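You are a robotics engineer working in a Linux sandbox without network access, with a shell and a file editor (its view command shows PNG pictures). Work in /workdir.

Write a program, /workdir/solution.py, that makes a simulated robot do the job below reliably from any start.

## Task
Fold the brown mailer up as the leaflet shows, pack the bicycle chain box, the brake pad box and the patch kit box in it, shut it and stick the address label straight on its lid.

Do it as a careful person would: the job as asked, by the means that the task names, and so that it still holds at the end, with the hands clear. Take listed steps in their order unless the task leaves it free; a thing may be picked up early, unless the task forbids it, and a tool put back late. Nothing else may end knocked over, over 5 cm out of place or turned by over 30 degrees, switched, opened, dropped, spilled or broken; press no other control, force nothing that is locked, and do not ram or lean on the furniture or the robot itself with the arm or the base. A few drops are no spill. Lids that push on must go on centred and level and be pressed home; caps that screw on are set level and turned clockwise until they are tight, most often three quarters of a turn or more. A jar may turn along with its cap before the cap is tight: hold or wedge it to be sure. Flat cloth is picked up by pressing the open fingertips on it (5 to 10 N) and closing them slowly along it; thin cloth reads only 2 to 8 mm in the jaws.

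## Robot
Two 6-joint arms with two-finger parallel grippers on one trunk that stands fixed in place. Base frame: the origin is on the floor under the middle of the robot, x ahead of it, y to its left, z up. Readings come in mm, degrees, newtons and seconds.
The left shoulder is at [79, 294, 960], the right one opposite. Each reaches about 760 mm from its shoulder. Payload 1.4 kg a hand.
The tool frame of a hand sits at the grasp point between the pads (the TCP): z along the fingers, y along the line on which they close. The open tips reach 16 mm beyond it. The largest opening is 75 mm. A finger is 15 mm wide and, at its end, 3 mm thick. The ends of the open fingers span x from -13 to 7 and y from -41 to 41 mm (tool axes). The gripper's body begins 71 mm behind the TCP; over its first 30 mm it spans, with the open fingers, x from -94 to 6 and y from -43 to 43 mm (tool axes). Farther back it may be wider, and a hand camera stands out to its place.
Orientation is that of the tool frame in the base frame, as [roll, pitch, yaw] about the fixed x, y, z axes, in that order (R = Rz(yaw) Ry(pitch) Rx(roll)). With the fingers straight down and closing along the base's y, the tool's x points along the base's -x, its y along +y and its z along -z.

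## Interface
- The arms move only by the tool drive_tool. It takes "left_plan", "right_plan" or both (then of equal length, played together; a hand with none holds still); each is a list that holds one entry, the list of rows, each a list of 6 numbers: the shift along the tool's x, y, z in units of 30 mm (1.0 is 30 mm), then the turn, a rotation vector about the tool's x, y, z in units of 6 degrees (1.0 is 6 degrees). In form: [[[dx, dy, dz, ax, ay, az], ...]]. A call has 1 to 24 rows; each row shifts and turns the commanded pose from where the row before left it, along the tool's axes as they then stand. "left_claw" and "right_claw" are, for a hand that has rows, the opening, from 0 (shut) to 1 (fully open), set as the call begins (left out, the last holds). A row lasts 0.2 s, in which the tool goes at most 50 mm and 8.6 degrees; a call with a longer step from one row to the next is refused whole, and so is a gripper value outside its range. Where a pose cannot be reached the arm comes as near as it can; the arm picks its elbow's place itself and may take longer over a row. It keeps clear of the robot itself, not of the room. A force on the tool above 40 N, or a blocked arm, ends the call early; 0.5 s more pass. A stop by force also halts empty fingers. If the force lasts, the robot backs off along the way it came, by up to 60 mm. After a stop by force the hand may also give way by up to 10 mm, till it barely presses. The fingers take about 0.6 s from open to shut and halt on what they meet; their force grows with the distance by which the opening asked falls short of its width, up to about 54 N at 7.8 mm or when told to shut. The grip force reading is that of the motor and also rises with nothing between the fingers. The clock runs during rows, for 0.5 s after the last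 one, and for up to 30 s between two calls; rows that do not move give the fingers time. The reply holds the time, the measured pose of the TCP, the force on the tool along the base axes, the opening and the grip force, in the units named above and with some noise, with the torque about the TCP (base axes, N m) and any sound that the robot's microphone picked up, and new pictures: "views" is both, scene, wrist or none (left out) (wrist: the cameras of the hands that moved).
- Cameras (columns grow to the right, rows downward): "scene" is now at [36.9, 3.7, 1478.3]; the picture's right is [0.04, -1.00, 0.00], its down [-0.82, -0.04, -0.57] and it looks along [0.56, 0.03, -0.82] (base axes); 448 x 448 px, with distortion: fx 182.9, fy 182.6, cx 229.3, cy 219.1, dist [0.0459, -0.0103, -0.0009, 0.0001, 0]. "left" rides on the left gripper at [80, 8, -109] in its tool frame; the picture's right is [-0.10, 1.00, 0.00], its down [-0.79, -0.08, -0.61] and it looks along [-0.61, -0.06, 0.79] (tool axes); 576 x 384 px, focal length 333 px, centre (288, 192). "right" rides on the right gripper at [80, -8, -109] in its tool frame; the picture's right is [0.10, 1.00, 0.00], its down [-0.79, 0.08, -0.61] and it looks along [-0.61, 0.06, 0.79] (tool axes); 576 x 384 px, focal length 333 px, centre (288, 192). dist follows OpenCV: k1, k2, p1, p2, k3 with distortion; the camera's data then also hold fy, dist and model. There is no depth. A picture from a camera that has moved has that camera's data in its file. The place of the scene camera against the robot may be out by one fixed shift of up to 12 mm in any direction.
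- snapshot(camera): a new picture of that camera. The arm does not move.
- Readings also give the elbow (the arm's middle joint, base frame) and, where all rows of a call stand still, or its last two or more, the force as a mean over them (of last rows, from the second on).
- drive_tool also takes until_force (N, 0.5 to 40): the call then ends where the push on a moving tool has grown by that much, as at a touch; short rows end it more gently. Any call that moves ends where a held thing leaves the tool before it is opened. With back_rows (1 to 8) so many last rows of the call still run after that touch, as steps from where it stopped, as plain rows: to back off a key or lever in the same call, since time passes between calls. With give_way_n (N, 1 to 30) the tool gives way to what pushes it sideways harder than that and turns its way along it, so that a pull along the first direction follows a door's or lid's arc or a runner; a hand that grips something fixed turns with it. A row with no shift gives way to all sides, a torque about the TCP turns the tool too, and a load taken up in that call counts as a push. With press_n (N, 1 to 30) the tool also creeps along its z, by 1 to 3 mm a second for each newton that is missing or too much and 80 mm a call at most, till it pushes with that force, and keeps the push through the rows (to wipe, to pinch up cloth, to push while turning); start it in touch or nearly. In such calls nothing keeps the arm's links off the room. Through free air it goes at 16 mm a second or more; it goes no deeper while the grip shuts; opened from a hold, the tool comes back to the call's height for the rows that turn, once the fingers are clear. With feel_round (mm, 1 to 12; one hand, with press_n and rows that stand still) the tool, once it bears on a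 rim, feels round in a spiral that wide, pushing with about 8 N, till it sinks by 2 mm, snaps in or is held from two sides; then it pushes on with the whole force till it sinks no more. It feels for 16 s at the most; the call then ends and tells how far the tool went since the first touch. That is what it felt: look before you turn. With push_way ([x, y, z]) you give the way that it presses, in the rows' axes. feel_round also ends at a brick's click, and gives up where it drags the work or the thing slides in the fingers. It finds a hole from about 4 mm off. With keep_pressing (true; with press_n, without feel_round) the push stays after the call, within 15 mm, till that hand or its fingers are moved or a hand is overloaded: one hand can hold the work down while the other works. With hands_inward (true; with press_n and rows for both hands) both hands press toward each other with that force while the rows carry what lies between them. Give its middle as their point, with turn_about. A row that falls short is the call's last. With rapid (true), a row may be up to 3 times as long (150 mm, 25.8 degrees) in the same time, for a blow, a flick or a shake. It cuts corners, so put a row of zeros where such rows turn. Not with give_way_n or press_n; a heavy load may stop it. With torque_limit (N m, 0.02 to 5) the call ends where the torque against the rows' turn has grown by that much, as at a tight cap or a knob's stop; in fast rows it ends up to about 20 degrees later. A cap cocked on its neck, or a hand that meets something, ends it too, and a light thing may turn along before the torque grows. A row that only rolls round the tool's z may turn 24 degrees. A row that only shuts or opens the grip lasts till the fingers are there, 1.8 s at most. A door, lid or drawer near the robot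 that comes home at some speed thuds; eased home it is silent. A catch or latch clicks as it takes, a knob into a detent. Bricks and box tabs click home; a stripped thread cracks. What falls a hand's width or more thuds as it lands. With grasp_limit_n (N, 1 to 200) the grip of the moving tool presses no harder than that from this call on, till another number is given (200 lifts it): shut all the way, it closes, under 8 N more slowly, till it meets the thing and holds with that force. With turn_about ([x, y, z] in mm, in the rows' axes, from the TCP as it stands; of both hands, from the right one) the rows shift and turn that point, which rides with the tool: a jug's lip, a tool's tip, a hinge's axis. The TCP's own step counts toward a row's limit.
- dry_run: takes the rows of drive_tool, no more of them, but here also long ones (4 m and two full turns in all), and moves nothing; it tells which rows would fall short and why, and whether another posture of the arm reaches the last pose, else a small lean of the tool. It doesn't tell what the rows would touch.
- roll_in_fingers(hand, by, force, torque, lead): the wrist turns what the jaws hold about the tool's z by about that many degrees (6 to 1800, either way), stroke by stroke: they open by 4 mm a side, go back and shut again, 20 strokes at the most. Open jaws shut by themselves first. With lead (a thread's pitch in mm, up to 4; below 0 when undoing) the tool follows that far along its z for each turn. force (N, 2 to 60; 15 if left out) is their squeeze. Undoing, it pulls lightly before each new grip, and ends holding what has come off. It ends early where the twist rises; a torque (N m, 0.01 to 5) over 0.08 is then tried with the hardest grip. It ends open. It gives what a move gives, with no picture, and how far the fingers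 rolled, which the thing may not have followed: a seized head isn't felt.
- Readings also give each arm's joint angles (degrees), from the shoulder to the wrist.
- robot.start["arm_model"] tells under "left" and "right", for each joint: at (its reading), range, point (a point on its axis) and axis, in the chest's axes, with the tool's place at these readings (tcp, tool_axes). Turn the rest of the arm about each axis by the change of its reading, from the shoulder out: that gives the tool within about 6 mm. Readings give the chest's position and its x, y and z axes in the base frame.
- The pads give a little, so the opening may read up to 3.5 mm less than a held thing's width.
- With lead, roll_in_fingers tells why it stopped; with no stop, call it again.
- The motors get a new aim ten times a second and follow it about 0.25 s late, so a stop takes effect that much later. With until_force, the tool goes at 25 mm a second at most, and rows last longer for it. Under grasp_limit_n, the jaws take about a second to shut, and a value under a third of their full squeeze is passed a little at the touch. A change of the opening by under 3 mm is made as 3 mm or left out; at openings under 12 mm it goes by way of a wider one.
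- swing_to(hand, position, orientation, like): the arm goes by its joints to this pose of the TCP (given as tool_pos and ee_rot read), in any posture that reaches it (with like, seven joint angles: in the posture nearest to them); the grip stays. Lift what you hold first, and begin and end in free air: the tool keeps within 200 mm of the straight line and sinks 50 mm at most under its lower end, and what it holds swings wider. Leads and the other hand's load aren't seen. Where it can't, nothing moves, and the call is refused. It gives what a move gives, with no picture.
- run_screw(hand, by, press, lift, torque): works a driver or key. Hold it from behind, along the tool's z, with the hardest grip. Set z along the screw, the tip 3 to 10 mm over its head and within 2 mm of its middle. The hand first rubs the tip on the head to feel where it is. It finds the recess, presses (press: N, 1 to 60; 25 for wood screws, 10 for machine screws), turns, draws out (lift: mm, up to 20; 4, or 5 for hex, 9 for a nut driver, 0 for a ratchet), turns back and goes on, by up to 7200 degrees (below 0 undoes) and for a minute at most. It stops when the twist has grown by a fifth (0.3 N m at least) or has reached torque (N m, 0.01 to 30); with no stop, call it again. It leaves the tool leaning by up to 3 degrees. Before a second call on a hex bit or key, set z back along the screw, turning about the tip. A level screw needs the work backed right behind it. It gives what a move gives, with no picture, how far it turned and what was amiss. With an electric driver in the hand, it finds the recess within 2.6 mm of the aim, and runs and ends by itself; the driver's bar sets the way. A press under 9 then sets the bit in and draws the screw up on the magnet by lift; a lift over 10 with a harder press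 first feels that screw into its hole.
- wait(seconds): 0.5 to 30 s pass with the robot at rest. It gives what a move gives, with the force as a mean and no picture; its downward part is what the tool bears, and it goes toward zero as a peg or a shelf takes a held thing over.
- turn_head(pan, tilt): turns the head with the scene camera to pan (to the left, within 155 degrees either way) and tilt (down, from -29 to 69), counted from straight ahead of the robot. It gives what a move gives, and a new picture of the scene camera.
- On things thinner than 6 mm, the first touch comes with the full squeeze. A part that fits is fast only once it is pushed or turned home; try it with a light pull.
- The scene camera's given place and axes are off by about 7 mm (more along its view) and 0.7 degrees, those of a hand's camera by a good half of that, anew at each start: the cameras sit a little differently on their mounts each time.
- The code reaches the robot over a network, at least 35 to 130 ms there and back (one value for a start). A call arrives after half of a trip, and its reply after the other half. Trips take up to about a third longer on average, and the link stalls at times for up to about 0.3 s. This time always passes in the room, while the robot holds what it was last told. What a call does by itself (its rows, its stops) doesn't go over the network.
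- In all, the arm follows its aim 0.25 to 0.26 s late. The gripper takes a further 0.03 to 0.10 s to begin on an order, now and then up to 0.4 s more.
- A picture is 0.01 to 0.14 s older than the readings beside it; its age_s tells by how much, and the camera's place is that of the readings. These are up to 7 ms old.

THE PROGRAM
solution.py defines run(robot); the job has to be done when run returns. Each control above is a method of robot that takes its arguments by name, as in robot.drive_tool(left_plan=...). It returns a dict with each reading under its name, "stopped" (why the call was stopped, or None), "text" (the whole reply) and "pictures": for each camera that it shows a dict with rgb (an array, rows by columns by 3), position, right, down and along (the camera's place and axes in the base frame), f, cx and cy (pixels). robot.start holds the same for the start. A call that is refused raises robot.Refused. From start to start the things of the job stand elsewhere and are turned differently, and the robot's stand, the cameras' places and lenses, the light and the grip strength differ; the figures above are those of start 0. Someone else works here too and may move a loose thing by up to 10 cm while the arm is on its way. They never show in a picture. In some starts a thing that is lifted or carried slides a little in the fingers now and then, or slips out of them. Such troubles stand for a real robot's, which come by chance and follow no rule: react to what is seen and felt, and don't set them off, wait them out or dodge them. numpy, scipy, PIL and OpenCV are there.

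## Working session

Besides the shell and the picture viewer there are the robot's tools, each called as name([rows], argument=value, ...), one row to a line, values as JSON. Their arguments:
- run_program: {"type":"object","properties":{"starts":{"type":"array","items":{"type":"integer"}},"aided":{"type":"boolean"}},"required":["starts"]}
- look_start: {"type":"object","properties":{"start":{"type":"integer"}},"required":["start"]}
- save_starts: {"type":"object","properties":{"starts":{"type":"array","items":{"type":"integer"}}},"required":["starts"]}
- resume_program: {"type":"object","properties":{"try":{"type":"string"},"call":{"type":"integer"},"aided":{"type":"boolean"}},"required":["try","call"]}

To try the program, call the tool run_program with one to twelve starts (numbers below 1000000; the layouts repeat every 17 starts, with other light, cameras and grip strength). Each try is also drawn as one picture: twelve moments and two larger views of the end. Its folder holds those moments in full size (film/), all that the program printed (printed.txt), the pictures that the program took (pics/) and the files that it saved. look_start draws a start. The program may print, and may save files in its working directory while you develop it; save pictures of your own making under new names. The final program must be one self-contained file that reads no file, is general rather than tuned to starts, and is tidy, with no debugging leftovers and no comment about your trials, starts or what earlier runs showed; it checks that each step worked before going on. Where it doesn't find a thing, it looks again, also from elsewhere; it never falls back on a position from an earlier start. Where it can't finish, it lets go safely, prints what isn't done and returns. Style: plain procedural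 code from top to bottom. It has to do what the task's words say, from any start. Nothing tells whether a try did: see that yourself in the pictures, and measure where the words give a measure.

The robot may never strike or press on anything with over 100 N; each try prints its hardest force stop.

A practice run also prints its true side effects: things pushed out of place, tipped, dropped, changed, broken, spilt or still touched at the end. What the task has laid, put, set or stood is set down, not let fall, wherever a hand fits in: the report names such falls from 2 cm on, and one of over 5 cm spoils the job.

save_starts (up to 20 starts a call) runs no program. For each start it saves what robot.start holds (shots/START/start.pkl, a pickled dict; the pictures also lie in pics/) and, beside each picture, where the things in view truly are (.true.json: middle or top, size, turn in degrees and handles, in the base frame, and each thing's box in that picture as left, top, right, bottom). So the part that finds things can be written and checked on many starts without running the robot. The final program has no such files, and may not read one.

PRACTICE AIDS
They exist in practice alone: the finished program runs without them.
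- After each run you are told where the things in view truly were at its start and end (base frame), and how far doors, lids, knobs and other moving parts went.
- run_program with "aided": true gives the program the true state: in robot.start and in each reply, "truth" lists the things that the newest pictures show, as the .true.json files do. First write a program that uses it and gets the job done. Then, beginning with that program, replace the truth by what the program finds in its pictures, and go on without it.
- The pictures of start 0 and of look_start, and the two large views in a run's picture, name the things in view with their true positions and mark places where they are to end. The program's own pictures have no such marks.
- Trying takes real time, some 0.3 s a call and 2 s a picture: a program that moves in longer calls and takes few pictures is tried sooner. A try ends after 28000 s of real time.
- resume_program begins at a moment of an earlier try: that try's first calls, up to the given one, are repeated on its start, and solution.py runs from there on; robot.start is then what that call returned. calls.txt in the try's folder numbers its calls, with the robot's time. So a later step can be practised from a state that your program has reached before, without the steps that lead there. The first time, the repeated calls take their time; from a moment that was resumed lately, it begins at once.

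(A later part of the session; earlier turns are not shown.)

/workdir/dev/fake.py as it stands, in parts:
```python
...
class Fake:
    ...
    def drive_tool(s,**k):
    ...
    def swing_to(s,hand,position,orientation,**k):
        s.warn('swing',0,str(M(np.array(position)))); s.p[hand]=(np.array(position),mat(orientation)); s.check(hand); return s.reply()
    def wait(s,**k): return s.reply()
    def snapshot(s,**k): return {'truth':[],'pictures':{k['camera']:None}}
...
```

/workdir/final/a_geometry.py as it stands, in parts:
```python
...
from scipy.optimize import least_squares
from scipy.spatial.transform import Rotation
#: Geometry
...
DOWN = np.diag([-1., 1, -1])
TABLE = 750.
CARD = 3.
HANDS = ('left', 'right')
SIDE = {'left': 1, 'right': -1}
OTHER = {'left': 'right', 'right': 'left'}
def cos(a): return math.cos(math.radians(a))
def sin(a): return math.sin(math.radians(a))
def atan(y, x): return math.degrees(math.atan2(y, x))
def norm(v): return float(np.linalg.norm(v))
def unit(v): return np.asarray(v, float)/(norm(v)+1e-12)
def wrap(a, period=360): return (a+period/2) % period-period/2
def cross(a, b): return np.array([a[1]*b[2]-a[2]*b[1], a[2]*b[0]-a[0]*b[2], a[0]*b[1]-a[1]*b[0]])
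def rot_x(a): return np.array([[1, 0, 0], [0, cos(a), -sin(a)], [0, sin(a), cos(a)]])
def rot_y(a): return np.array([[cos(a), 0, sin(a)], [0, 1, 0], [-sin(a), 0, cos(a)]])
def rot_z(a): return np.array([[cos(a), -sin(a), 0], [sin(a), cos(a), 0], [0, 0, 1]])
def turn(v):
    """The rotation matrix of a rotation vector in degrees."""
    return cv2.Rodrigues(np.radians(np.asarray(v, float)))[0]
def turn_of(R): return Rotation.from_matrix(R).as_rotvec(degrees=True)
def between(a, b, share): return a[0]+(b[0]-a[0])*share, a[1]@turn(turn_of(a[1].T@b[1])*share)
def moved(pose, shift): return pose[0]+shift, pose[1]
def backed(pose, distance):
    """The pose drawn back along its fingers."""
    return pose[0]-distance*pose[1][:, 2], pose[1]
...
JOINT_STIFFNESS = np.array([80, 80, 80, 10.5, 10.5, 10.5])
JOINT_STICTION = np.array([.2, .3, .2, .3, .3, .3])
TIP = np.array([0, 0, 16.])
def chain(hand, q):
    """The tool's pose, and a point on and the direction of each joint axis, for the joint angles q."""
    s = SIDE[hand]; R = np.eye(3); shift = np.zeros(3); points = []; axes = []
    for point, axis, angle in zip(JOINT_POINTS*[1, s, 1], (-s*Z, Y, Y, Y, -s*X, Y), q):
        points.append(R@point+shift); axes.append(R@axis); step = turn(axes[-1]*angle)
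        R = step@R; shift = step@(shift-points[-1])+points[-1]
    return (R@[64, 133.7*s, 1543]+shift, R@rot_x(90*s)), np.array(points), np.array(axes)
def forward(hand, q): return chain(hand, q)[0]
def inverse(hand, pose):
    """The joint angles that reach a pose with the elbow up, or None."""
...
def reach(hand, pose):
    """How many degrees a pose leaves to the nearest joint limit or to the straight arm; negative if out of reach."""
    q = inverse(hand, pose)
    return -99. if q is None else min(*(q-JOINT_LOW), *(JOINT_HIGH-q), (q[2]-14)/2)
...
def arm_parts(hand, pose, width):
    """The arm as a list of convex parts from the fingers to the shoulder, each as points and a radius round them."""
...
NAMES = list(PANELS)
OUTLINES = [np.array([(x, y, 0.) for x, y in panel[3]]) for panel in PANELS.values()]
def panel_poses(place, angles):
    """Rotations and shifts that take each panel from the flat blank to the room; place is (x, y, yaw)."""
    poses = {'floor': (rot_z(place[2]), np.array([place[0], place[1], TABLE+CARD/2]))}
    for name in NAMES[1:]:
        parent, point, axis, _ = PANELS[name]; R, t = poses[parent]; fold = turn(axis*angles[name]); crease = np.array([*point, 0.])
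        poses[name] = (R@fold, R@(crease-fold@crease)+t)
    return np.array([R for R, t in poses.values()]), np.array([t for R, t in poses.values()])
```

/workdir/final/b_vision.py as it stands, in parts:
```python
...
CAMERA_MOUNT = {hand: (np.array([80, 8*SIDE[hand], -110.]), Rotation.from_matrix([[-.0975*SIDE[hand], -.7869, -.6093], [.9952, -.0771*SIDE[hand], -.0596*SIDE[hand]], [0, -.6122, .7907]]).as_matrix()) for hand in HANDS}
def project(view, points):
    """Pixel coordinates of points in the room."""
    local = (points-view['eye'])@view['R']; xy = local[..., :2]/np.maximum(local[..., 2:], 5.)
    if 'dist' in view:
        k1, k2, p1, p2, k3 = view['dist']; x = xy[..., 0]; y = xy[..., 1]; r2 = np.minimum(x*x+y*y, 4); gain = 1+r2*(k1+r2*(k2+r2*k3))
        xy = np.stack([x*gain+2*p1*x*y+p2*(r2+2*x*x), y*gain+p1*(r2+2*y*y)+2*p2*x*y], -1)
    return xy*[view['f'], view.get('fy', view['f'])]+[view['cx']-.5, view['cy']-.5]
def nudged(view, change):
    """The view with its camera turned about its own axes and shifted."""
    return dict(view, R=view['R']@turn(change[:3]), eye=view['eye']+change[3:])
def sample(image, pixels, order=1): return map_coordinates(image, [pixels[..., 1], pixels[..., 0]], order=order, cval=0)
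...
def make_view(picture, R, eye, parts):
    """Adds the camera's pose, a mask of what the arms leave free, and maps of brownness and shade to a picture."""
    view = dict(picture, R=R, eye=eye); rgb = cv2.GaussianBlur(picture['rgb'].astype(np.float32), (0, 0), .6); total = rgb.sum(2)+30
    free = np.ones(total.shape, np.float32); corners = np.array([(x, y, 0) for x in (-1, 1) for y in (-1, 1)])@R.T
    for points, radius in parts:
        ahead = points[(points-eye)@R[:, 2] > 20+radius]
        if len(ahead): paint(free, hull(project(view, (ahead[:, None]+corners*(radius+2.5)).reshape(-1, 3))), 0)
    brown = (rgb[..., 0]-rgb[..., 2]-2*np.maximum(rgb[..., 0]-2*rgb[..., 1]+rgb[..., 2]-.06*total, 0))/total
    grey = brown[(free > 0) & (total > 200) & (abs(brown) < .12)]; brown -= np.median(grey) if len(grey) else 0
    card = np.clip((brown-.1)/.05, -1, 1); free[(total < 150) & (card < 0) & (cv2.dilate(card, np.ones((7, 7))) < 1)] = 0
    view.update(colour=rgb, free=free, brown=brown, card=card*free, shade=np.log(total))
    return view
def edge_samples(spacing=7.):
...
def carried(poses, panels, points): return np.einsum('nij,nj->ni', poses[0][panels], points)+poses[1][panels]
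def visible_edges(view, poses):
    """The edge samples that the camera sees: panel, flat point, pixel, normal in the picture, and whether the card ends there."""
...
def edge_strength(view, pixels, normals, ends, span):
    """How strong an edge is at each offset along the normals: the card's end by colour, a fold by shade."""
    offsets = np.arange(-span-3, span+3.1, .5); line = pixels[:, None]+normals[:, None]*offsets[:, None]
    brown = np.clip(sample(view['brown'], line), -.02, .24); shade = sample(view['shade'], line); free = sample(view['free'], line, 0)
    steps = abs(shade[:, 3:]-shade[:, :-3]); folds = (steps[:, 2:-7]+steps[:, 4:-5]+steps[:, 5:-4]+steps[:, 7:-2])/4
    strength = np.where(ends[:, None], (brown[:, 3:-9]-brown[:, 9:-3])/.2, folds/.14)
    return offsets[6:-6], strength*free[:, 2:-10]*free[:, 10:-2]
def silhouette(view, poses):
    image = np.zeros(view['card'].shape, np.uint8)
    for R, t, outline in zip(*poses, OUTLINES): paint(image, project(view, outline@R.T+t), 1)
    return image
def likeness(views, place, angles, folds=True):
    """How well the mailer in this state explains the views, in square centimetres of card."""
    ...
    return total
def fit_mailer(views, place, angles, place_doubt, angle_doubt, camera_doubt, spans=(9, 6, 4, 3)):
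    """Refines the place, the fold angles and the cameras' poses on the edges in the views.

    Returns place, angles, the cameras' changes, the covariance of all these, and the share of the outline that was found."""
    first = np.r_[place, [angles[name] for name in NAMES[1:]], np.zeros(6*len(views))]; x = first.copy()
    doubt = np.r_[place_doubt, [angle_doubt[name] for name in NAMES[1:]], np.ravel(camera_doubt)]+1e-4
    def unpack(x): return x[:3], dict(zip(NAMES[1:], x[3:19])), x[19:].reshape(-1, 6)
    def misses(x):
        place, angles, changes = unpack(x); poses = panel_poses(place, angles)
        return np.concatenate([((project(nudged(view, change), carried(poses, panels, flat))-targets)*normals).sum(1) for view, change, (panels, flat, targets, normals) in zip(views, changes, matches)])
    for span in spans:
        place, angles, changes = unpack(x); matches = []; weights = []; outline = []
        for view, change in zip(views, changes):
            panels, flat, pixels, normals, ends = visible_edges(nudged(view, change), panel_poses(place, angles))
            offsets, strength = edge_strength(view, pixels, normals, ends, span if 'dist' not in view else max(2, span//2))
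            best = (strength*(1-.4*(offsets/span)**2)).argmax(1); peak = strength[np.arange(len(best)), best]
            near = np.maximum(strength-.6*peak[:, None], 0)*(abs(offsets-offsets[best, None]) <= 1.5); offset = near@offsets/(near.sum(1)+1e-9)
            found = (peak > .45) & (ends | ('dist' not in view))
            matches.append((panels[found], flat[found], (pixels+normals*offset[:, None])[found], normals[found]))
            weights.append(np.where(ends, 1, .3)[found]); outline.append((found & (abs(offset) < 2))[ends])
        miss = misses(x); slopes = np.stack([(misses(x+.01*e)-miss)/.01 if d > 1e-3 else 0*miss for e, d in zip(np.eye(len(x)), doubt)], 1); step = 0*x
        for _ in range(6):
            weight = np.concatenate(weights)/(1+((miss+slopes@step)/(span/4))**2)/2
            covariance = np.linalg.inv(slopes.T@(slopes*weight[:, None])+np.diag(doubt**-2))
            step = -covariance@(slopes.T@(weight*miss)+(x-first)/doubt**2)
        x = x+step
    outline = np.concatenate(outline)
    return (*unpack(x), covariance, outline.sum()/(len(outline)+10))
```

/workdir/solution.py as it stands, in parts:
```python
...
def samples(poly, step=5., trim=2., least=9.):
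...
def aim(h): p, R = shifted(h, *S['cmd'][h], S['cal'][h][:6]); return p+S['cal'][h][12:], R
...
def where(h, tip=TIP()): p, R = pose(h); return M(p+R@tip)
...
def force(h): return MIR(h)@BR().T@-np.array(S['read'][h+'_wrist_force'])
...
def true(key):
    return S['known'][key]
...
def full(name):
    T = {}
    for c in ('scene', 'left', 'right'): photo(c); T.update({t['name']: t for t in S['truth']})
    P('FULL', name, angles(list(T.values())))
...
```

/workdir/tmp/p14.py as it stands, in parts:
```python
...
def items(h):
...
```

View /workdir/tmp/a.png

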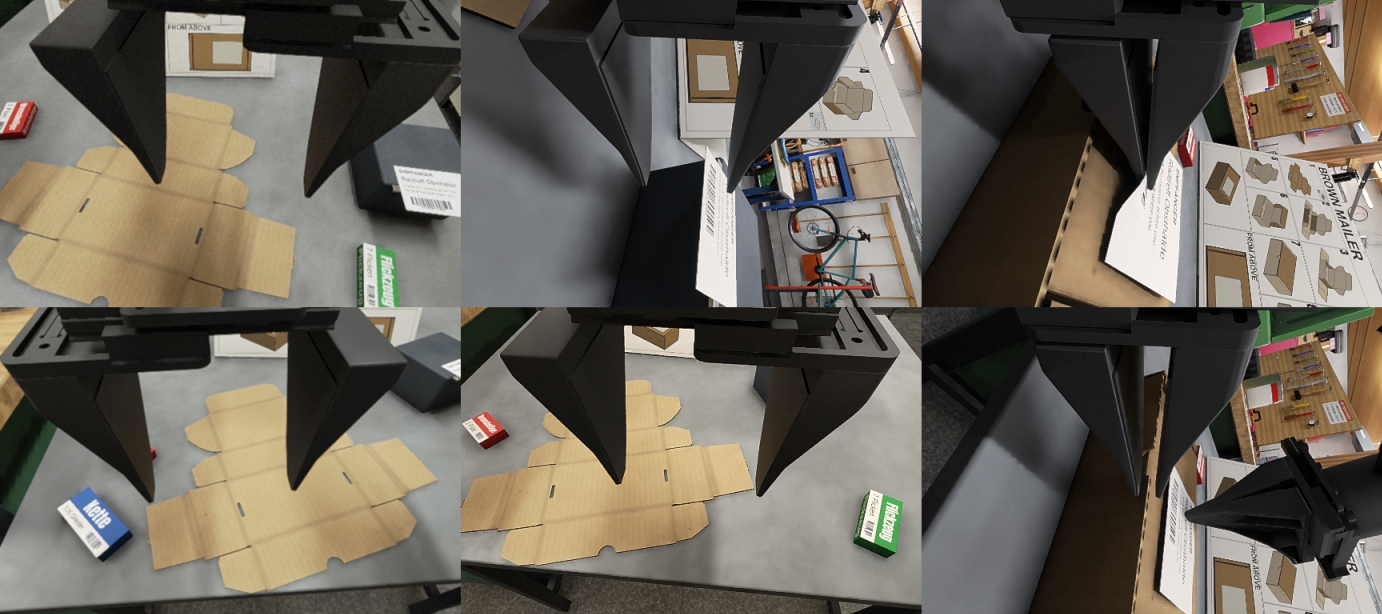

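```bash
cd /workdir; python3 - <<'E'
import re
s=open('final/a_geometry.py').read()
s=s.replace('''def panel_poses(place, angles):
    """Rotations and shifts that take each panel from the flat blank to the room; place is (x, y, yaw)."""
    poses = {'floor': (rot_z(place[2]), np.array([place[0], place[1], TABLE+CARD/2]))}
''','''def panel_poses(place, angles):
    """Rotations and shifts that take each panel from the flat blank to the room.

    place is (x, y, yaw). angles holds each panel's fold; that of the floor is its tilt about the back crease."""
    level = rot_z(place[2]); tilted = level@rot_x(-angles['floor'])
    poses = {'floor': (tilted, np.array([place[0], place[1], TABLE+CARD/2])+(level-tilted)@(49.2*Y))}
''').replace("fold = turn(axis*angles[name])","fold = turn(axis*(angles[name]+angles['floor']*(name == 'back')))")
open('final/a_geometry.py','w').write(s)
s=open('final/b_vision.py').read()
s=s[:s.index('def fit_mailer')]
s=s.replace('''    card = np.clip((brown-.1)/.05, -1, 1); free[(total < 150) & (card < 0) & (cv2.dilate(card, np.ones((7, 7))) < 1)] = 0
    view.update(colour=rgb, free=free, brown=brown, card=card*free, shade=np.log(total))
''','''    card = np.clip((brown-.1)/.05, -1, 1); dark = (total < 150) & (cv2.dilate(card, np.ones((7, 7))) < 1)
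    view.update(colour=rgb/total[..., None], open=free, free=free*~dark, brown=brown, card=card*free*~dark, shade=np.log(total))
''')
s+='''def search_place(views, place, angles, steps):
    """Climbs to the place at which the mailer's silhouette fits best."""
    place = np.array(place, float); best = likeness(views, place, angles, False)
    for step in steps:
        for _ in range(6):
            trials = [place+sign*step*way for way in (X, Y, .4*Z) for sign in (-1, 1)]; scores = [likeness(views, trial, angles, False) for trial in trials]
            if max(scores) <= best: break
            best = max(scores); place = trials[np.argmax(scores)]
    return place
def search_angles(views, place, angles, expected, names, offsets):
    """Tries each named fold at the offsets from its angle and keeps the best, leaning to what is expected."""
    angles = dict(angles)
    for name in names:
        low, high = (0, 50) if name == 'floor' else (-30, 125); trials = [angles[name]]+[a for a in angles[name]+offsets if low <= a <= high]
        scores = [likeness(views, place, {**angles, name: a})-min(2.5, ((a-expected[name])/15)**2) for a in trials]
        angles[name] = trials[np.argmax(scores)]
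    return angles
def fit_mailer(views, start, mean, covariance, spans):
    """Refines a state on the edges in the views. It holds the place, the fold angles and a change of each camera's pose.

    Returns the state, its covariance, the share of the visible outline that was found, and that outline's number of samples."""
    x = np.array(start, float); prior = np.linalg.inv(covariance)
    def misses(x):
        poses = panel_poses(x[:3], dict(zip(NAMES, x[3:20])))
        return np.concatenate([((project(nudged(view, change), carried(poses, panels, flat))-targets)*normals).sum(1) for view, change, (panels, flat, targets, normals) in zip(views, x[20:].reshape(-1, 6), matches)])
    for span in spans:
        poses = panel_poses(x[:3], dict(zip(NAMES, x[3:20]))); matches = []; weights = []; outline = []
        for view, change in zip(views, x[20:].reshape(-1, 6)):
            panels, flat, pixels, normals, ends = visible_edges(nudged(view, change), poses); wide = 'dist' in view
            offsets, strength = edge_strength(view, pixels, normals, ends, max(2, span//2) if wide else span)
            best = (strength*(1-.4*(offsets/span)**2)).argmax(1); peak = strength[np.arange(len(best)), best]
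            near = np.maximum(strength-.6*peak[:, None], 0)*(abs(offsets-offsets[best, None]) <= 1.5); offset = near@offsets/(near.sum(1)+1e-9)
            found = (peak > (.3 if wide else .45)) & (ends | (not wide))
            matches.append((panels[found], flat[found], (pixels+normals*offset[:, None])[found], normals[found]))
            weights.append(np.where(ends, .5, .15)[found]); outline.append((found & (abs(offset) < 2))[ends])
        miss = misses(x); slopes = np.stack([(misses(x+.01*e)-miss)/.01 for e in np.eye(len(x))], 1); step = 0*x
        for _ in range(6):
            weight = np.concatenate(weights)/(1+((miss+slopes@step)/(span/4))**2)
            covariance = np.linalg.inv(slopes.T@(slopes*weight[:, None])+prior); step = -covariance@(slopes.T@(weight*miss)+prior@(x-mean))
        x = x+step
    outline = np.concatenate(outline)
    return x, covariance, outline.sum()/(len(outline)+5), len(outline)
def tip_corners(width): return np.array([[7.3, s*(width/2+2.2), 10.] for s in (-1, 1)])
def find_tips(picture, hand, width):
    """The pixels of the two fingertips' outer corners in a hand's own picture, or None."""
    grey = picture['rgb'].astype(np.float32).mean(2); eye, R = CAMERA_MOUNT[hand]; corners = []
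    for side, (u, v) in zip((-1, 1), project(dict(picture, R=R, eye=eye), tip_corners(width)).astype(int)):
        window = cv2.resize(grey[v-30:v+50, u-45:u+45], None, fx=4, fy=4); light = np.median(window[:40]); dark = np.percentile(window[240:], 10)
        blobs = cv2.connectedComponents(cv2.morphologyEx((window < (light+dark)/2).astype(np.uint8), cv2.MORPH_OPEN, np.ones((9, 9))))[1]
        number = np.bincount(blobs[-1][blobs[-1] > 0], minlength=2).argmax(); finger = blobs == number; top = (finger.sum(1) >= 10).argmax()
        row = np.nonzero(finger[min(top+12, 319)])[0]
        if light < dark+60 or number == 0 or not 20 <= top <= 250 or not 18 < len(row) < 62: return None
        column = row[0] if side < 0 else row[-1]+1
        corners.append([u-45.5+column/4, v-30.5+(top+12)/4])
    return np.array(corners)
def grid(xs, ys, z): return np.stack([*np.meshgrid(xs, ys, indexing='ij'), np.full((len(xs), len(ys)), z)], -1)
def table_edges(view):
    """x of the table's front edge and y of its right and left edges, from the scene view."""
    xs = np.arange(150, 460, 2.); shade = sample(view['shade'], project(view, grid(xs, np.arange(-200, 260, 10.), TABLE)))
    front = xs[4:-4][np.median(shade[8:]-shade[:-8], 1).argmax()]
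    ys = np.arange(-720, 780, 4.); pixels = project(view, grid(front+np.arange(200, 460, 10.), ys, TABLE)); shade = sample(view['shade'], pixels)
    free = sample(view['open'], pixels, 0); steps = ((shade[:, 4:]-shade[:, :-4]).clip(-.4, .4)*free[:, 4:]*free[:, :-4]).mean(0); ys = ys[2:-2]; width = 238
    right = ys[(steps[:-width]-steps[width:]).argmax()]
    return np.array([front, right, right+950])
def tint(view, channel):
    """How much one colour stands out from the other two, from 0 to 1."""
    colour = view['colour']; others = np.delete(colour, channel, 2)
    return np.clip((colour[..., channel]-others.max(2)-(channel == 0)*(others[..., 0]-others[..., 1]).clip(0)*1.5-.03)/.1, 0, 1)*(view['shade'] > 4.4)
def rectangle(size, count=10):
    """Points on the sides of a rectangle about the origin, and their outward normals."""
    along = np.linspace(-.45, .45, count)[:, None]; sides = ((X, Y), (-X, Y), (Y, X), (-Y, X))
    return np.vstack([(out/2+along*way)*[size[0], size[1], 0] for out, way in sides]), np.repeat([out for out, way in sides], count, 0)
def fit_block(view, guess, size, base, contrast):
    """Searches round a guess for a block that stands at the height base. Returns its place and the share of its outline found."""
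    points, normals = rectangle(size); place = np.array([*guess[:2], 0.]); pixel = norm([*guess[:2], base]-view['eye'])/view['f']
    for step, turns, gap in ((6, np.arange(0, 180, 10), 6), (2, np.arange(-12, 13, 3), 3), (.7, np.arange(-4, 5), 1.5)):
        shifts = np.arange(-4, 5)*step; gap = max(gap, 1.3*pixel); trials = place+np.stack(np.meshgrid(shifts, shifts, turns), -1).reshape(-1, 3)
        R = Rotation.from_euler('z', trials[:, 2:], degrees=True).as_matrix().transpose(0, 2, 1); rim = points@R+(trials*[1, 1, 0])[:, None]; out = normals@R
        rim[..., 2] = base+size[2]*(((view['eye']-rim)*out).sum(2) < 0); inner = project(view, rim-gap*out); outer = project(view, rim+gap*out)
        scores = (contrast(inner, outer)*sample(view['open'], inner, 0)*sample(view['open'], outer, 0)).mean(1); best = trials[scores.argmax()]
        weights = np.exp((scores-scores.max())/.02)*(abs(trials-best) <= [2*step, 2*step, 10]).all(1); place = weights@trials/weights.sum()
    return place, scores.max()
def peak_of(values, points, width):
    """The point round which a square of this many samples holds the most."""
    values = cv2.blur(values.astype(np.float32), (width, width)); top = values > .9*values.max(); best = points.reshape(-1, 3)[values.argmax()]
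    return points[top & (np.linalg.norm(points-best, axis=2) < 50)].mean(0) if top.any() else best
def spot_box(view, channel, size, base, points):
    """A coloured box among the points: its place and the share of its outline found."""
    colour = tint(view, channel)*view['open']
    def contrast(inner, outer):
        coloured = sample(colour, inner); beside = sample(colour, outer); white = (sample(view['shade'], inner)-sample(view['shade'], outer))/.15
        return np.maximum(coloured, white.clip(0, .7)*(sample(view['brown'], inner) < .07))-beside
    seen = sample(colour, project(view, points))
    if (seen > .5).sum() < 12: return None, 0
    return fit_block(view, peak_of(seen, points, 14), size, base, contrast)
def spot_label(view, size, points):
    """The white label on its dark dispenser among the points: its place and the share of its outline found."""
    pixels = project(view, points); shade = sample(view['shade'], pixels); free = sample(view['open'], pixels, 0)
    if free.sum() < 100: return None, 0
    level = np.percentile(shade[free > 0], 70); dark = cv2.blur((shade < level-.45)*free, (40, 40))
    white = (shade > level-.05)*free*(sample(view['brown'], pixels) < .06)*np.minimum(dark, .35)
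    def contrast(inner, outer): return ((sample(view['shade'], inner)-sample(view['shade'], outer))/.5).clip(-1, 1)
    near = cv2.blur(white.astype(np.float32), (14, 14))*(1-cv2.blur((shade > level-.2)*1., (34, 34)))
    return fit_block(view, peak_of(near, points, 3), size, points[0, 0, 2], contrast)
'''
open('final/b_vision.py','w').write(s)
E
cat > final/c_motion.py <<'E'
#: What the program knows, kept in S. A hand's errors are six joint offsets, a turn and a shift of its camera, and a shift of its arm
S = {}
BOXES = {'bicycle chain box': (2, (95, 45, 20)), 'brake pad box': (0, (70, 42, 18)), 'patch kit box': (1, (75, 38, 20))}
LABEL_SIZE = (85, 60, 0)
LABEL_HEIGHT = 825.5
PARK = {hand: (np.array([230, 300.*SIDE[hand], 960]), rot_z(-30*SIDE[hand])@DOWN) for hand in HANDS}
def require(condition, trouble):
    if not condition: raise RuntimeError(trouble)
def joints_for(hand, pose):
    q = inverse(hand, pose); require(q is not None, 'the '+hand+' arm cannot reach there')
    return q
def read_pose(hand): return np.array(S['read'][hand+'_tool_pos'], float), Rotation.from_euler('xyz', S['read'][hand+'_ee_rot'], degrees=True).as_matrix()
def width_of(hand): return S['read'][hand+'_width']
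def truly(hand, pose, error=None):
    """Where the hand truly is when it reads this pose."""
    error = S['error'][hand] if error is None else error; q = inverse(hand, pose)
    if q is None: q = np.delete(S['read'][hand+'_joint angles'], 2)
    return moved(forward(hand, q+error[:6]), error[12:])
def reading_for(hand, pose): return forward(hand, joints_for(hand, moved(pose, -S['error'][hand][12:]))-S['error'][hand][:6])
def pose_of(hand): return truly(hand, read_pose(hand))
def aim_of(hand): return truly(hand, S['command'][hand])
def tip_of(hand, tip=TIP):
    p, R = pose_of(hand)
    return p+R@tip
def with_tip(point, R, tip=TIP): return point-R@tip, R
#: Moving
def drive(commands, claw=None, **options):
    """Sends the hands through lists of commanded poses, one for each row."""
    count = max(len(poses) for poses in commands.values())
    for first in range(0, count, 24):
        call = dict(options); ends = {}
        for hand, poses in commands.items():
            poses = [S['command'][hand]]+(poses+poses[-1:]*count)[first:min(count, first+24)]; ends[hand] = poses[-1]
            call[hand+'_plan'] = [[np.r_[R.T@(b-a)/30, turn_of(R.T@T)/6].tolist() for (a, R), (b, T) in zip(poses, poses[1:])]]
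            if claw is not None and first == 0: call[hand+'_claw'] = float(np.clip(claw/75, 0, 1))
        S['read'] = S['robot'].drive_tool(**call); S['command'].update(ends); S['clicks'] += 'click' in S['read']['text']; stopped = S['read']['stopped']
        if stopped:
            S['command'].update({hand: read_pose(hand) for hand in commands})
            require('held thing' in stopped, 'the arm was stopped: '+stopped)
            return drive({hand: rows_through(hand, [truly(hand, poses[-1])], 6, 4) for hand, poses in commands.items()}, claw, **options) if first+24 >= count and count < 6 else None
def rows_through(hand, poses, step, twist):
    rows = []; last = aim_of(hand)
    for pose in poses:
        count = math.ceil(max(norm(pose[0]-last[0])/step, norm(turn_of(last[1].T@pose[1]))/twist, 1e-6))
        rows += [reading_for(hand, between(last, pose, (i+1)/count)) for i in range(count)]; last = pose
    return rows
def go(hand, *poses, step=25., twist=7., rest=0, claw=None, **options):
    """Moves in straight lines through the poses; claw is the opening in mm."""
    rows = rows_through(hand, poses, step, twist)
    drive({hand: rows+rows[-1:]*rest}, claw, **options)
def grip(hand, claw, rows=2, **options): drive({hand: [S['command'][hand]]*rows}, claw, **options)
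def pause(seconds): S['read'] = S['robot'].wait(seconds=seconds)
def settle(hand, pose):
    """Corrects the command until the soft arm rests at the pose."""
    for _ in range(3):
        p, R = pose_of(hand); aim = aim_of(hand)
        if norm(pose[0]-p) < .8: return
        go(hand, (aim[0]+pose[0]-p, pose[1]@R.T@aim[1]))
def sag(hand): return aim_of(hand)[0]-pose_of(hand)[0]
def pushing(hand, pose, force, tip=TIP):
    """The aim that makes the tip, resting at this pose, push with this force."""
    q = joints_for(hand, pose); _, points, axes = chain(hand, q)
    bend = np.degrees((axes*np.cross((pose[0]+pose[1]@tip-points)/1000, force)).sum(1)/JOINT_STIFFNESS)
    return forward(hand, q+bend+JOINT_STICTION*np.tanh(bend/.2))
def lag(hand): return joints_for(hand, S['command'][hand])-joints_for(hand, read_pose(hand))
def track(hand, *poses, limit=16., **options):
    """Follows the poses one by one, leading each by the lag that the load causes, up to about limit newtons."""
    most = np.array([4, 6, 5, 16, 14, 8])
    for pose in poses:
        share = min(1, limit/(norm(S['read'][hand+'_wrist_force'])+1e-9))
        go(hand, forward(hand, joints_for(hand, pose)+np.clip(lag(hand)*share, -most, most)), **options)
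def arrive(hand, pose, within=1.2, tries=5, **options):
    """Pushes on until the tip has reached the pose."""
    for _ in range(tries):
        if norm(tip_of(hand)-pose[0]-pose[1]@TIP) < within: return
        track(hand, pose, rest=1, **options)
def ease(hand, *poses, **options):
    """Goes through the poses while the lead fades."""
    lead = lag(hand)
    go(hand, *[forward(hand, joints_for(hand, pose)+lead*(1-(i+1)/len(poses))) for i, pose in enumerate(poses)], **options)
def relax(hand):
    """Takes the command back to where the hand is, so that it does not jump when it lets go."""
    go(hand, pose_of(hand), step=10, rest=1)
def withdraw(hand, distance): go(hand, backed(aim_of(hand), distance))
#: Keeping clear of things. A block is a rotation, a middle and half its size
def block(place, size, base=TABLE, offset=0.):
    R = rot_z(place[2])
    return R, np.array([place[0], place[1], base+size[2]/2])+offset*R[:, 1], np.array(size)/2
def mailer_blocks():
    return [(R, R@(outline.max(0)+outline.min(0))/2+t, np.ptp(outline, axis=0)/2+Z*CARD/2) for R, t, outline in zip(*panel_poses(S['place'], S['angles']), OUTLINES)]
def fixed_blocks():
    """The table, the room beside and behind it, the robot's trunk and the label's dispenser."""
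    front, right, left = S['table']
    blocks = [block((front+350, (left+right)/2, 0), (700, 950, 100), TABLE-100), block((front+580, (left+right)/2, 0), (200, 950, 400)), block((600, left+250, 0), (1200, 300, 280)), block((0, 0, 0), (240, 240, 1500), 0)]
    if 'label' in S['things']: blocks += [block(S['things']['label'], (124, 122, 77), offset=53), block(S['things']['label'], (85, 60, 4), LABEL_HEIGHT-2)]
    return blocks
def box_blocks(but=None): return [block(place, BOXES[name][1]) for name, place in S['things'].items() if name in BOXES and name != but]
def beads(hand, pose, width):
    """The arm and what it carries as points and their radii."""
    parts = arm_parts(hand, pose, width)+[(pose[0]+S['load'][hand]@pose[1].T, 0)]
    return np.vstack([points for points, radius in parts]), np.concatenate([[radius]*len(points) for points, radius in parts])
def distance_to(blocks, points, radii=0):
    R, middle, half = map(np.array, zip(*blocks)); beyond = abs((points-middle[:, None])@R)-half[:, None]
    return (np.linalg.norm(beyond.clip(0), axis=2)+beyond.max(2).clip(None, 0)-radii).min()
def gap_between(a, b):
    """The room between two sets of beads, with a margin round the arms' links."""
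    (points, radii), (others, other_radii) = a, b
    return (cdist(points, others)-(radii+13*(radii > 30))[:, None]-(other_radii+13*(other_radii > 30))).min()
def joint_path(hand, a, b, step, twist):
    """The poses after a on the way to b, with all joints turning evenly."""
    coarse = [forward(hand, a+(b-a)*share) for share in np.linspace(0, 1, 7)]
    count = math.ceil(6*max(max(norm(q[0]-p[0])/step, norm(turn_of(p[1].T@q[1]))/twist, 1e-3) for p, q in zip(coarse, coarse[1:])))
    return [forward(hand, a+(b-a)*(i+1)/count) for i in range(count)]
def route(hand, goal, width):
    """Joint angles to pass on the way to the goal, chosen to keep clear of everything known."""
    blocks = fixed_blocks()+box_blocks()+(mailer_blocks() if S['place'] is not None else []); other = beads(OTHER[hand], pose_of(OTHER[hand]), width_of(OTHER[hand]))
    def cost(a, b):
        arms = [beads(hand, pose, width) for pose in joint_path(hand, a, b, 22, 9)]
        room = np.array([min(distance_to(blocks, *arm), gap_between(arm, other)+4) for arm in arms])
        return (1+np.exp((14-room.clip(-25))/4)).sum(), room.min()
    start = aim_of(hand); ends = [joints_for(hand, start), joints_for(hand, goal)]
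    if cost(*ends)[1] > 18: return ends
    out = np.array([-50, 60*SIDE[hand], 50]); middle = between(start, goal, .5)
    vias = [via for pose in (start, goal) for via in (backed(pose, 60), moved(pose, 70*Z), moved(pose, out))]+[moved(middle, 110*Z), moved(middle, 2*out), PARK[hand]]
    nodes = ends+[inverse(hand, via) for via in vias if reach(hand, via) > 2]; costs = np.zeros((len(nodes), len(nodes)))
    for i, j in zip(*np.triu_indices(len(nodes), 1)): costs[i, j] = cost(nodes[i], nodes[j])[0]+2
    before = shortest_path(costs, directed=False, indices=1, return_predecessors=True)[1]; path = [0]
    while path[-1] != 1: path.append(before[path[-1]])
    LOG('route', hand, path, min(cost(nodes[i], nodes[j])[1] for i, j in zip(path, path[1:])))
    return [nodes[i] for i in path]
def travel(hand, goal, claw=None):
    """Moves through free air to the goal, and sets the opening there."""
    nodes = route(hand, goal, width_of(hand)); rows = []
    for a, b in zip(nodes, nodes[1:]):
        rows += [reading_for(hand, pose) for pose in joint_path(hand, a, b, 36, 7.5)]; rows.append(rows[-1])
    drive({hand: rows})
    if claw is not None and abs(claw-width_of(hand)) > 1: grip(hand, claw, 3, grasp_limit_n=200)
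def park(*hands):
    """Moves the hands out of the way, and makes sure that the robot holds the command that the program thinks it has."""
    for hand in hands:
        if norm(aim_of(hand)[0]-PARK[hand][0]) > 8: travel(hand, PARK[hand])
        if norm(sag(hand)) > 14 or norm(turn_of(pose_of(hand)[1].T@aim_of(hand)[1])) > 4:
            p, R = S['command'][hand]; LOG('resync', hand, sag(hand))
            S['read'] = S['robot'].swing_to(hand=hand, position=p.tolist(), orientation=Rotation.from_matrix(R).as_euler('xyz', degrees=True).tolist())
#: Poses in the mailer's frame, mirrored for the hand
def axes_for(hand, place=None): return rot_z((S['place'] if place is None else place)[2])*[-SIDE[hand], 1, 1]
def way(hand, v): return axes_for(hand)@np.asarray(v, float)
def spot(hand, point): return np.array([*S['place'][:2], TABLE])+way(hand, point)
def put(hand, point, R, tip=TIP): return with_tip(spot(hand, point), R, tip)
def got(hand, tip=TIP): return (tip_of(hand, tip)-spot(hand, 0*Z))@axes_for(hand)
def facing(hand, fingers, camera):
    """The orientation with the fingers along one direction and the camera on the side of another."""
    z = unit(way(hand, fingers)); y = unit(cross(z, way(hand, camera)))
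    return np.array([cross(y, z), y, z]).T
def leaning(hand, yaw, out=0., near=0.):
    """Fingers down, the camera to the front (yaw 0) or outward (yaw 90); then the hand leans outward and to the front."""
    lean = turn([near, out, 0])
    return facing(hand, lean@-Z, lean@[sin(yaw), -cos(yaw), 0])
def finger(hand, R, width, side):
    """The tip, in the tool's frame, of the finger that lies on this side."""
    return TIP+Y*np.sign(R[:, 1]@way(hand, side))*(width/2+1.7)
def nose(hand, R, ahead):
    """The part of the shut fingertips that is foremost in this direction."""
    return TIP+[7, 3, 0]*np.tanh(3*way(hand, ahead)@R)
E
sed -i 's/^from scipy.spatial.transform import Rotation/from scipy.sparse.csgraph import shortest_path\nfrom scipy.spatial.distance import cdist\nfrom scipy.spatial.transform import Rotation/' final/a_geometry.py
cat > final/d_looking.py <<'E'
#: Looking. One Kalman filter holds the errors of both hands and of the scene camera, and the mailer's place
PARTS = {'left': slice(0, 15), 'right': slice(15, 30), 'scene': slice(30, 36)}
PLACE = slice(36, 39)
HAND_DOUBT = [.6, .8, .8, 2.5, 2.5, 2.5, .4, .4, .4, 5, 5, 6, 5, 4, 3]
WALL_STATES = ((0, 0, 0), (0, 8, 14), (30, 35, 20), (52, 50, 45), (65, 65, 70), (90, 83, 97))
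def begin(robot):
    S.update(robot=robot, read=robot.start, clicks=0, things={}, packed=[], held={}, place=None, table=np.array([250., -450, 500]), angles=dict.fromkeys(NAMES, 0.))
    S['error'] = {name: np.zeros(part.stop-part.start) for name, part in PARTS.items()}
    S['doubt'] = np.diag(np.square(HAND_DOUBT*2+[.7, .7, .7, 8, 8, 10]+[50, 50, 20.]))
    S['command'] = {hand: read_pose(hand) for hand in HANDS}
    S['load'] = {hand: np.zeros((0, 3)) for hand in HANDS}
def camera_pose(shot, error):
    """The true axes and place of the camera that took a shot, given its errors."""
    if shot['camera'] == 'scene': return np.array([shot['right'], shot['down'], shot['along']]).T@turn(error[:3]), shot['position']+error[3:]
    p, R = truly(shot['camera'], shot['arms'][shot['camera']][0], error); eye, axes = CAMERA_MOUNT[shot['camera']]
    return R@axes@turn(error[6:9]), p+R@(eye+error[9:12])
def shoot(camera):
    picture = S['robot'].snapshot(camera=camera)['pictures'][camera]
    return dict(picture, camera=camera, arms={hand: (read_pose(hand), width_of(hand)) for hand in HANDS})
def view_of(shot):
    parts = [part for hand, (pose, width) in shot['arms'].items() for part in arm_parts(hand, truly(hand, pose), width)]
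    return make_view(shot, *camera_pose(shot, S['error'][shot['camera']]), parts)
def observe(views, place, angles, place_doubt, angle_doubt, spans=(9, 6, 4, 3), least=.6):
    """Fits the mailer, starting from place and angles, and takes a good fit into the filter. Returns the share found and the samples."""
    doubt = S['doubt'].copy(); jump = place-S['place']; jump[2] = wrap(jump[2])
    doubt[PLACE, PLACE] += np.diag(np.square(place_doubt)+(norm(jump[:2]) > 8)*jump**2)
    slopes = np.zeros((20+6*len(views), 39)); slopes[:3, PLACE] = np.eye(3); noise = [1e-3]*3+[max(angle_doubt[name], .01) for name in NAMES]
    for i, view in enumerate(views):
        error = S['error'][view['camera']]; noise += [.02]*3+[.1]*3 if view['camera'] == 'scene' else [.3]*3+[.8]*3
        for j, e in enumerate(np.eye(len(error))):
            R, eye = camera_pose(view, error+.05*e); slopes[20+6*i:26+6*i, PARTS[view['camera']].start+j] = np.r_[turn_of(view['R'].T@R), eye-view['eye']]/.05
    prior = slopes@doubt@slopes.T+np.diag(np.square(noise)); rest = np.r_[[angles[name] for name in NAMES], np.zeros(6*len(views))]; mean = np.r_[place-jump, rest]
    x, covariance, share, count = fit_mailer(views, np.r_[place, rest], mean, prior, spans)
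    if share >= least:
        gain = doubt@slopes.T@np.linalg.inv(prior); change = gain@(x-mean); S['doubt'] = doubt+gain@(covariance-prior)@gain.T
        S['place'] = np.array([x[0], x[1], wrap(x[2]+90)-90]); S['angles'] = dict(zip(NAMES, x[3:20]))
        for name, part in PARTS.items(): S['error'][name] = S['error'][name]+change[part]
    return share, count
def doubts(fold, tilt=0.): return {**dict.fromkeys(NAMES, fold), 'floor': tilt}
def scene_view(): return view_of(shoot('scene'))
def find_mailer():
    """Searches the whole table for the mailer with the scene camera, the hands out of the way."""
    for aside in (0, 1, 2):
        for hand in HANDS:
            if aside: travel(hand, moved(PARK[hand], np.array([-20*aside, 25*aside*SIDE[hand], 50*aside])))
            else: park(hand)
        view = scene_view(); S['table'] = table_edges(view); front, right, left = S['table']
        trials = [(x, y, yaw) for x in np.arange(front+60, front+330, 45) for y in np.arange(right+200, left-150, 45) for yaw in range(-260, 90, 20)]
        scores = np.array([likeness([view], trial, S['angles']) for trial in trials])
        places = [search_place([view], trials[i], S['angles'], (16, 8, 4, 2)) for i in np.argsort(-scores)[:8]]
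        S['place'] = max(places, key=lambda place: likeness([view], place, S['angles']))
        share = observe([view], S['place'], S['angles'], (40, 40, 20), doubts(.5), least=.35)[0]; LOG('found', S['place'], S['table'], share)
        if share >= .35: return
    require(False, 'the mailer was not found')
def viewpoint(hand, target, yaw, pitch, roll, distance):
    """A pose whose camera sees the target beside the fingers. The hand leans more where it must to reach."""
    options = []
    for more in (0, 5, 10, 15, 20, 25, 30, -5, -10, -15, -20):
        R = rot_z(-SIDE[hand]*yaw)@rot_y(-pitch-more)@rot_x(SIDE[hand]*roll)@DOWN
        p = target-R@(unit([-.42, 0, .9])*distance+CAMERA_MOUNT[hand][0]); options.append((np.array([p[0], p[1], max(p[2], target[2]+60)]), R))
    blocks = fixed_blocks()
    return max(options, key=lambda pose: min(reach(hand, pose), 6, distance_to(blocks, *beads(hand, pose, 75))/5))
def fit_camera_mount(hand, shots):
    """Finds where a camera sits on its hand from where it sees the fingertips."""
    tips = [(shot, find_tips(shot, hand, shot['arms'][hand][1])) for shot in shots]; tips = [(shot, found) for shot, found in tips if found is not None]; eye, R = CAMERA_MOUNT[hand]
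    def misses(x):
        seen = [project(dict(shot, R=R@turn(x[:3]), eye=eye+x[3:]), tip_corners(shot['arms'][hand][1]))-found for shot, found in tips]
        return np.r_[np.ravel(seen)/.8, x/HAND_DOUBT[6:12]]
    fit = least_squares(misses, np.zeros(6), loss='soft_l1'); part = slice(PARTS[hand].start+6, PARTS[hand].start+12)
    S['error'][hand][6:12] = fit.x; S['doubt'][part, part] = np.linalg.inv(fit.jac.T@fit.jac); LOG('mount', hand, [int(shot['arms'][hand][1]) for shot, found in tips], fit.x, abs(fit.fun).max())
def calibrate():
    """Learns each arm's errors from pictures of the flat blank in varied postures."""
    shots = []
    for hand in HANDS:
        for yaw, pitch, roll, distance, claw in ((0, 5, 0, 350, 75), (75, 5, 0, 330, 0), (10, 15, -30, 330, 75), (45, 25, 15, 320, 0), (0, 35, 0, 260, 75), (0, 20, -42, 250, 0), (90, 35, 10, 270, 40)):
            travel(hand, viewpoint(hand, spot(hand, (0, 15, 0)), yaw, pitch, roll, distance)); grip(hand, claw, 3); shots.append(shoot(hand))
        park(hand); fit_camera_mount(hand, [shot for shot in shots if shot['camera'] == hand])
    doubt = S['doubt'].copy(); first = S['place']; shots.append(shoot('scene'))
    for _ in range(2):
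        S['doubt'] = doubt.copy(); S['place'] = first; good = []
        for shot in shots:
            view = view_of(shot); place = search_place([view], S['place'], S['angles'], (16, 8, 4, 2))
            share = observe([view], place, dict.fromkeys(NAMES, 0.), (.1, .1, .05), doubts(.3), (16, 12, 9, 6, 4, 3))[0]; LOG('cal', share, place-S['place'])
            if share >= .6: good.append(shot['camera'])
    LOG('errors', S['error'], S['place'])
    require(min(good.count(hand) for hand in HANDS) >= 3, 'the cameras could not be calibrated on the blank')
def read_mailer(views, expected):
    """Searches place and fold angles in the views, starting from what was seen last and from what is expected now."""
    expected = {**S['angles'], **expected}; names = [name for name in NAMES if name != 'floor' or expected['floor'] > 1]; starts = []
    for angles in (expected, S['angles']):
        place = search_place(views, S['place'], angles, (32, 16, 8, 4, 2)); starts.append((likeness(views, place, angles), place, angles))
    _, place, angles = max(starts, key=lambda start: start[0])
    for hand in HANDS:
        trials = [angles]+[{**angles, hand+' outer': outer, hand+' top': top, hand+' inner': inner} for outer, top, inner in WALL_STATES]
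        angles = max(trials, key=lambda trial: likeness(views, place, trial)+3*(trial is angles))
    for offsets in (np.arange(-120, 121, 12), np.array([-8, -4, 4, 8])):
        angles = search_angles(views, place, angles, expected, names, offsets); place = search_place(views, place, angles, (4, 2, 1))
    return observe(views, place, angles, (10, 10, 5), {**doubts(6., 6.*('floor' in names)), 'lid': 3})[0]
def look(expected=None, hands=HANDS):
    """Measures the mailer with the cameras of these hands; expected names the fold angles that should have changed."""
    for attempt in range(3):
        before = S['angles']; S['angles'] = {**before, **(expected or {})}; shots = []
        for hand in hands:
            travel(hand, viewpoint(hand, spot(hand, (0, 15, 40)), 50-25*attempt, 12, 0, 340), 0); shots.append(shoot(hand))
            park(hand)
        S['angles'] = before; aimed = S['place']; share = read_mailer([view_of(shot) for shot in shots], expected or {}); LOG('look', share)
        if share >= .6 and norm((S['place']-aimed)[:2]) < 60: return
        if share >= .6: expected = None
        elif len(hands) == 2: find_mailer()
    require(False, 'the mailer could not be measured')
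def sight(hand):
    """Checks from close by that the mailer still lies where it was seen, and refines where the hand is against it."""
    view = view_of(shoot(hand)); poses = panel_poses(S['place'], S['angles']); inside = view['card'][silhouette(view, poses) > 0]
    share, count = observe([view], S['place'], S['angles'], (1, 1, .5), doubts(2., 2.*(S['angles']['floor'] > 1)), (12, 9, 6, 4, 3), .65); LOG('sight', hand, share, count)
    require(share > .3 or count < 40 or (inside < 0).mean() < .15, 'the mailer is not where it was seen')
def table_grid(z, round_place=None):
    front, right, left = S['table']
    if round_place is None: return grid(np.arange(front-20, front+470, 4.), np.arange(right-20, left+20, 4.), z)
    return grid(*[round_place[i]+np.arange(-150, 151, 4.) for i in (0, 1)], z)
def spot_thing(name, view, round_place=None):
    if name == 'label': return spot_label(view, LABEL_SIZE, table_grid(LABEL_HEIGHT, round_place))
    return spot_box(view, *BOXES[name], TABLE, table_grid(TABLE+15, round_place))
def nearer_hand(place): return 'left' if place[1] > 40 else 'right'
def find_things(names):
    """Finds the boxes or the label roughly, from more and more places until all are seen."""
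    park(*HANDS); best = dict.fromkeys(names, 0.)
    for hand, target in [('scene', None), ('left', None), ('right', None)]+[(hand, (x, y*SIDE[hand], TABLE)) for x, y in ((450, 330), (600, 250), (420, 80)) for hand in HANDS]:
        if target: travel(hand, viewpoint(hand, np.array(target), 0, 5, 0, 380), 0)
        view = view_of(shoot(hand))
        for name in names:
            place, share = spot_thing(name, view)
            if share > max(best[name], .35): best[name] = share; S['things'][name] = place if name != 'label' else np.array([*place[:2], wrap(place[2]+90, 180)-90])
        if target: park(hand)
        LOG('things', hand, list(best.values()))
        if min(best.values()) > (.6 if target is None else .35): return
    require(min(best.values()) > .35, 'not found: '+', '.join(name for name in names if best[name] <= .35))
def look_at(hand, name):
    """Measures a box or the label from close by."""
    for yaw, distance in ((0, 290), (30, 330), (-20, 290), (0, 330)):
        place = S['things'][name]; height = LABEL_HEIGHT if name == 'label' else TABLE+15; heading = -SIDE[hand]*atan(place[1]-300*SIDE[hand], place[0]-60)
        travel(hand, viewpoint(hand, np.array([*place[:2], height]), heading+yaw, 20 if name == 'label' else 0, 0, distance), 0)
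        seen, share = spot_thing(name, view_of(shoot(hand)), place); LOG('look at', name, seen, share)
        if share > .6:
            S['things'][name] = seen if name != 'label' else np.array([*seen[:2], wrap(seen[2]+90, 180)-90])
            return S['things'][name]
        find_things([name])
    require(False, 'the '+name+' could not be measured')
E
cat > dev/hooks.py <<'E'
import pickle, traceback, time
np.set_printoptions(precision=1, suppress=True, linewidth=250)
D = dict(out=None, known={}, truth={}, calls=0, states={}, shots=[], base=0)
KEY = {'front': 'fw', 'back': 'bw', 'lid': 'l', 'tuck': 'tf'}
for _h in HANDS: KEY.update({_h+' '+n: _h[0]+k for n, k in (('front ear', 'fe'), ('back ear', 'be'), ('wing', 'lw'), ('outer', 'ow'), ('top', 'wt'), ('inner', 'iw'))})
def fmt(v):
    if isinstance(v, (float, np.floating)): return '%.2f' % v if abs(v) < 1 else '%.1f' % v
    if isinstance(v, list): return '['+' '.join(map(fmt, v))+']'
    return ' '.join(str(v).split())
def true_place(name='brown mailer'):
    t = D['truth'].get(name); return None if t is None else np.array([*t['centre'][:2], t['yaw']])
def true_angles(): return ' '.join('%s=%d' % (k, round(D['known'][k])) for k in KEY.values() if abs(D['known'].get(k, 0)) > 3)
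def LOG(tag, *a):
    extra = ''
    if tag in ('look', 'sight', 'found') and D['known']:
        off = {k: S['angles'][n]-D['known'][k] for n, k in KEY.items() if k in D['fresh']}; e = S['place']-true_place(); e[2] = wrap(e[2])
        extra = 'at %s err %s %s' % (S['place'].round(), e, ' '.join('%s%+d' % (k, v) for k, v in off.items() if abs(v) > 4))+(' | '+true_angles() if tag == 'look' else '')
        if S['angles']['floor'] > 1: extra += ' tilt %.0f' % S['angles']['floor']
    elif tag == 'look' : extra = 'at %s ' % S['place'].round()+' '.join('%s=%d' % (k, S['angles'][n]) for n, k in KEY.items() if abs(S['angles'][n]) > 3)
    if tag == 'look at' and D['known'] and a[1] is not None:
        t = true_place('address label' if a[0] == 'label' else a[0])
        if t is not None: e = a[1]-t; e[2] = wrap(e[2], 180); extra = 'err %s' % e
    if tag.startswith('@'):
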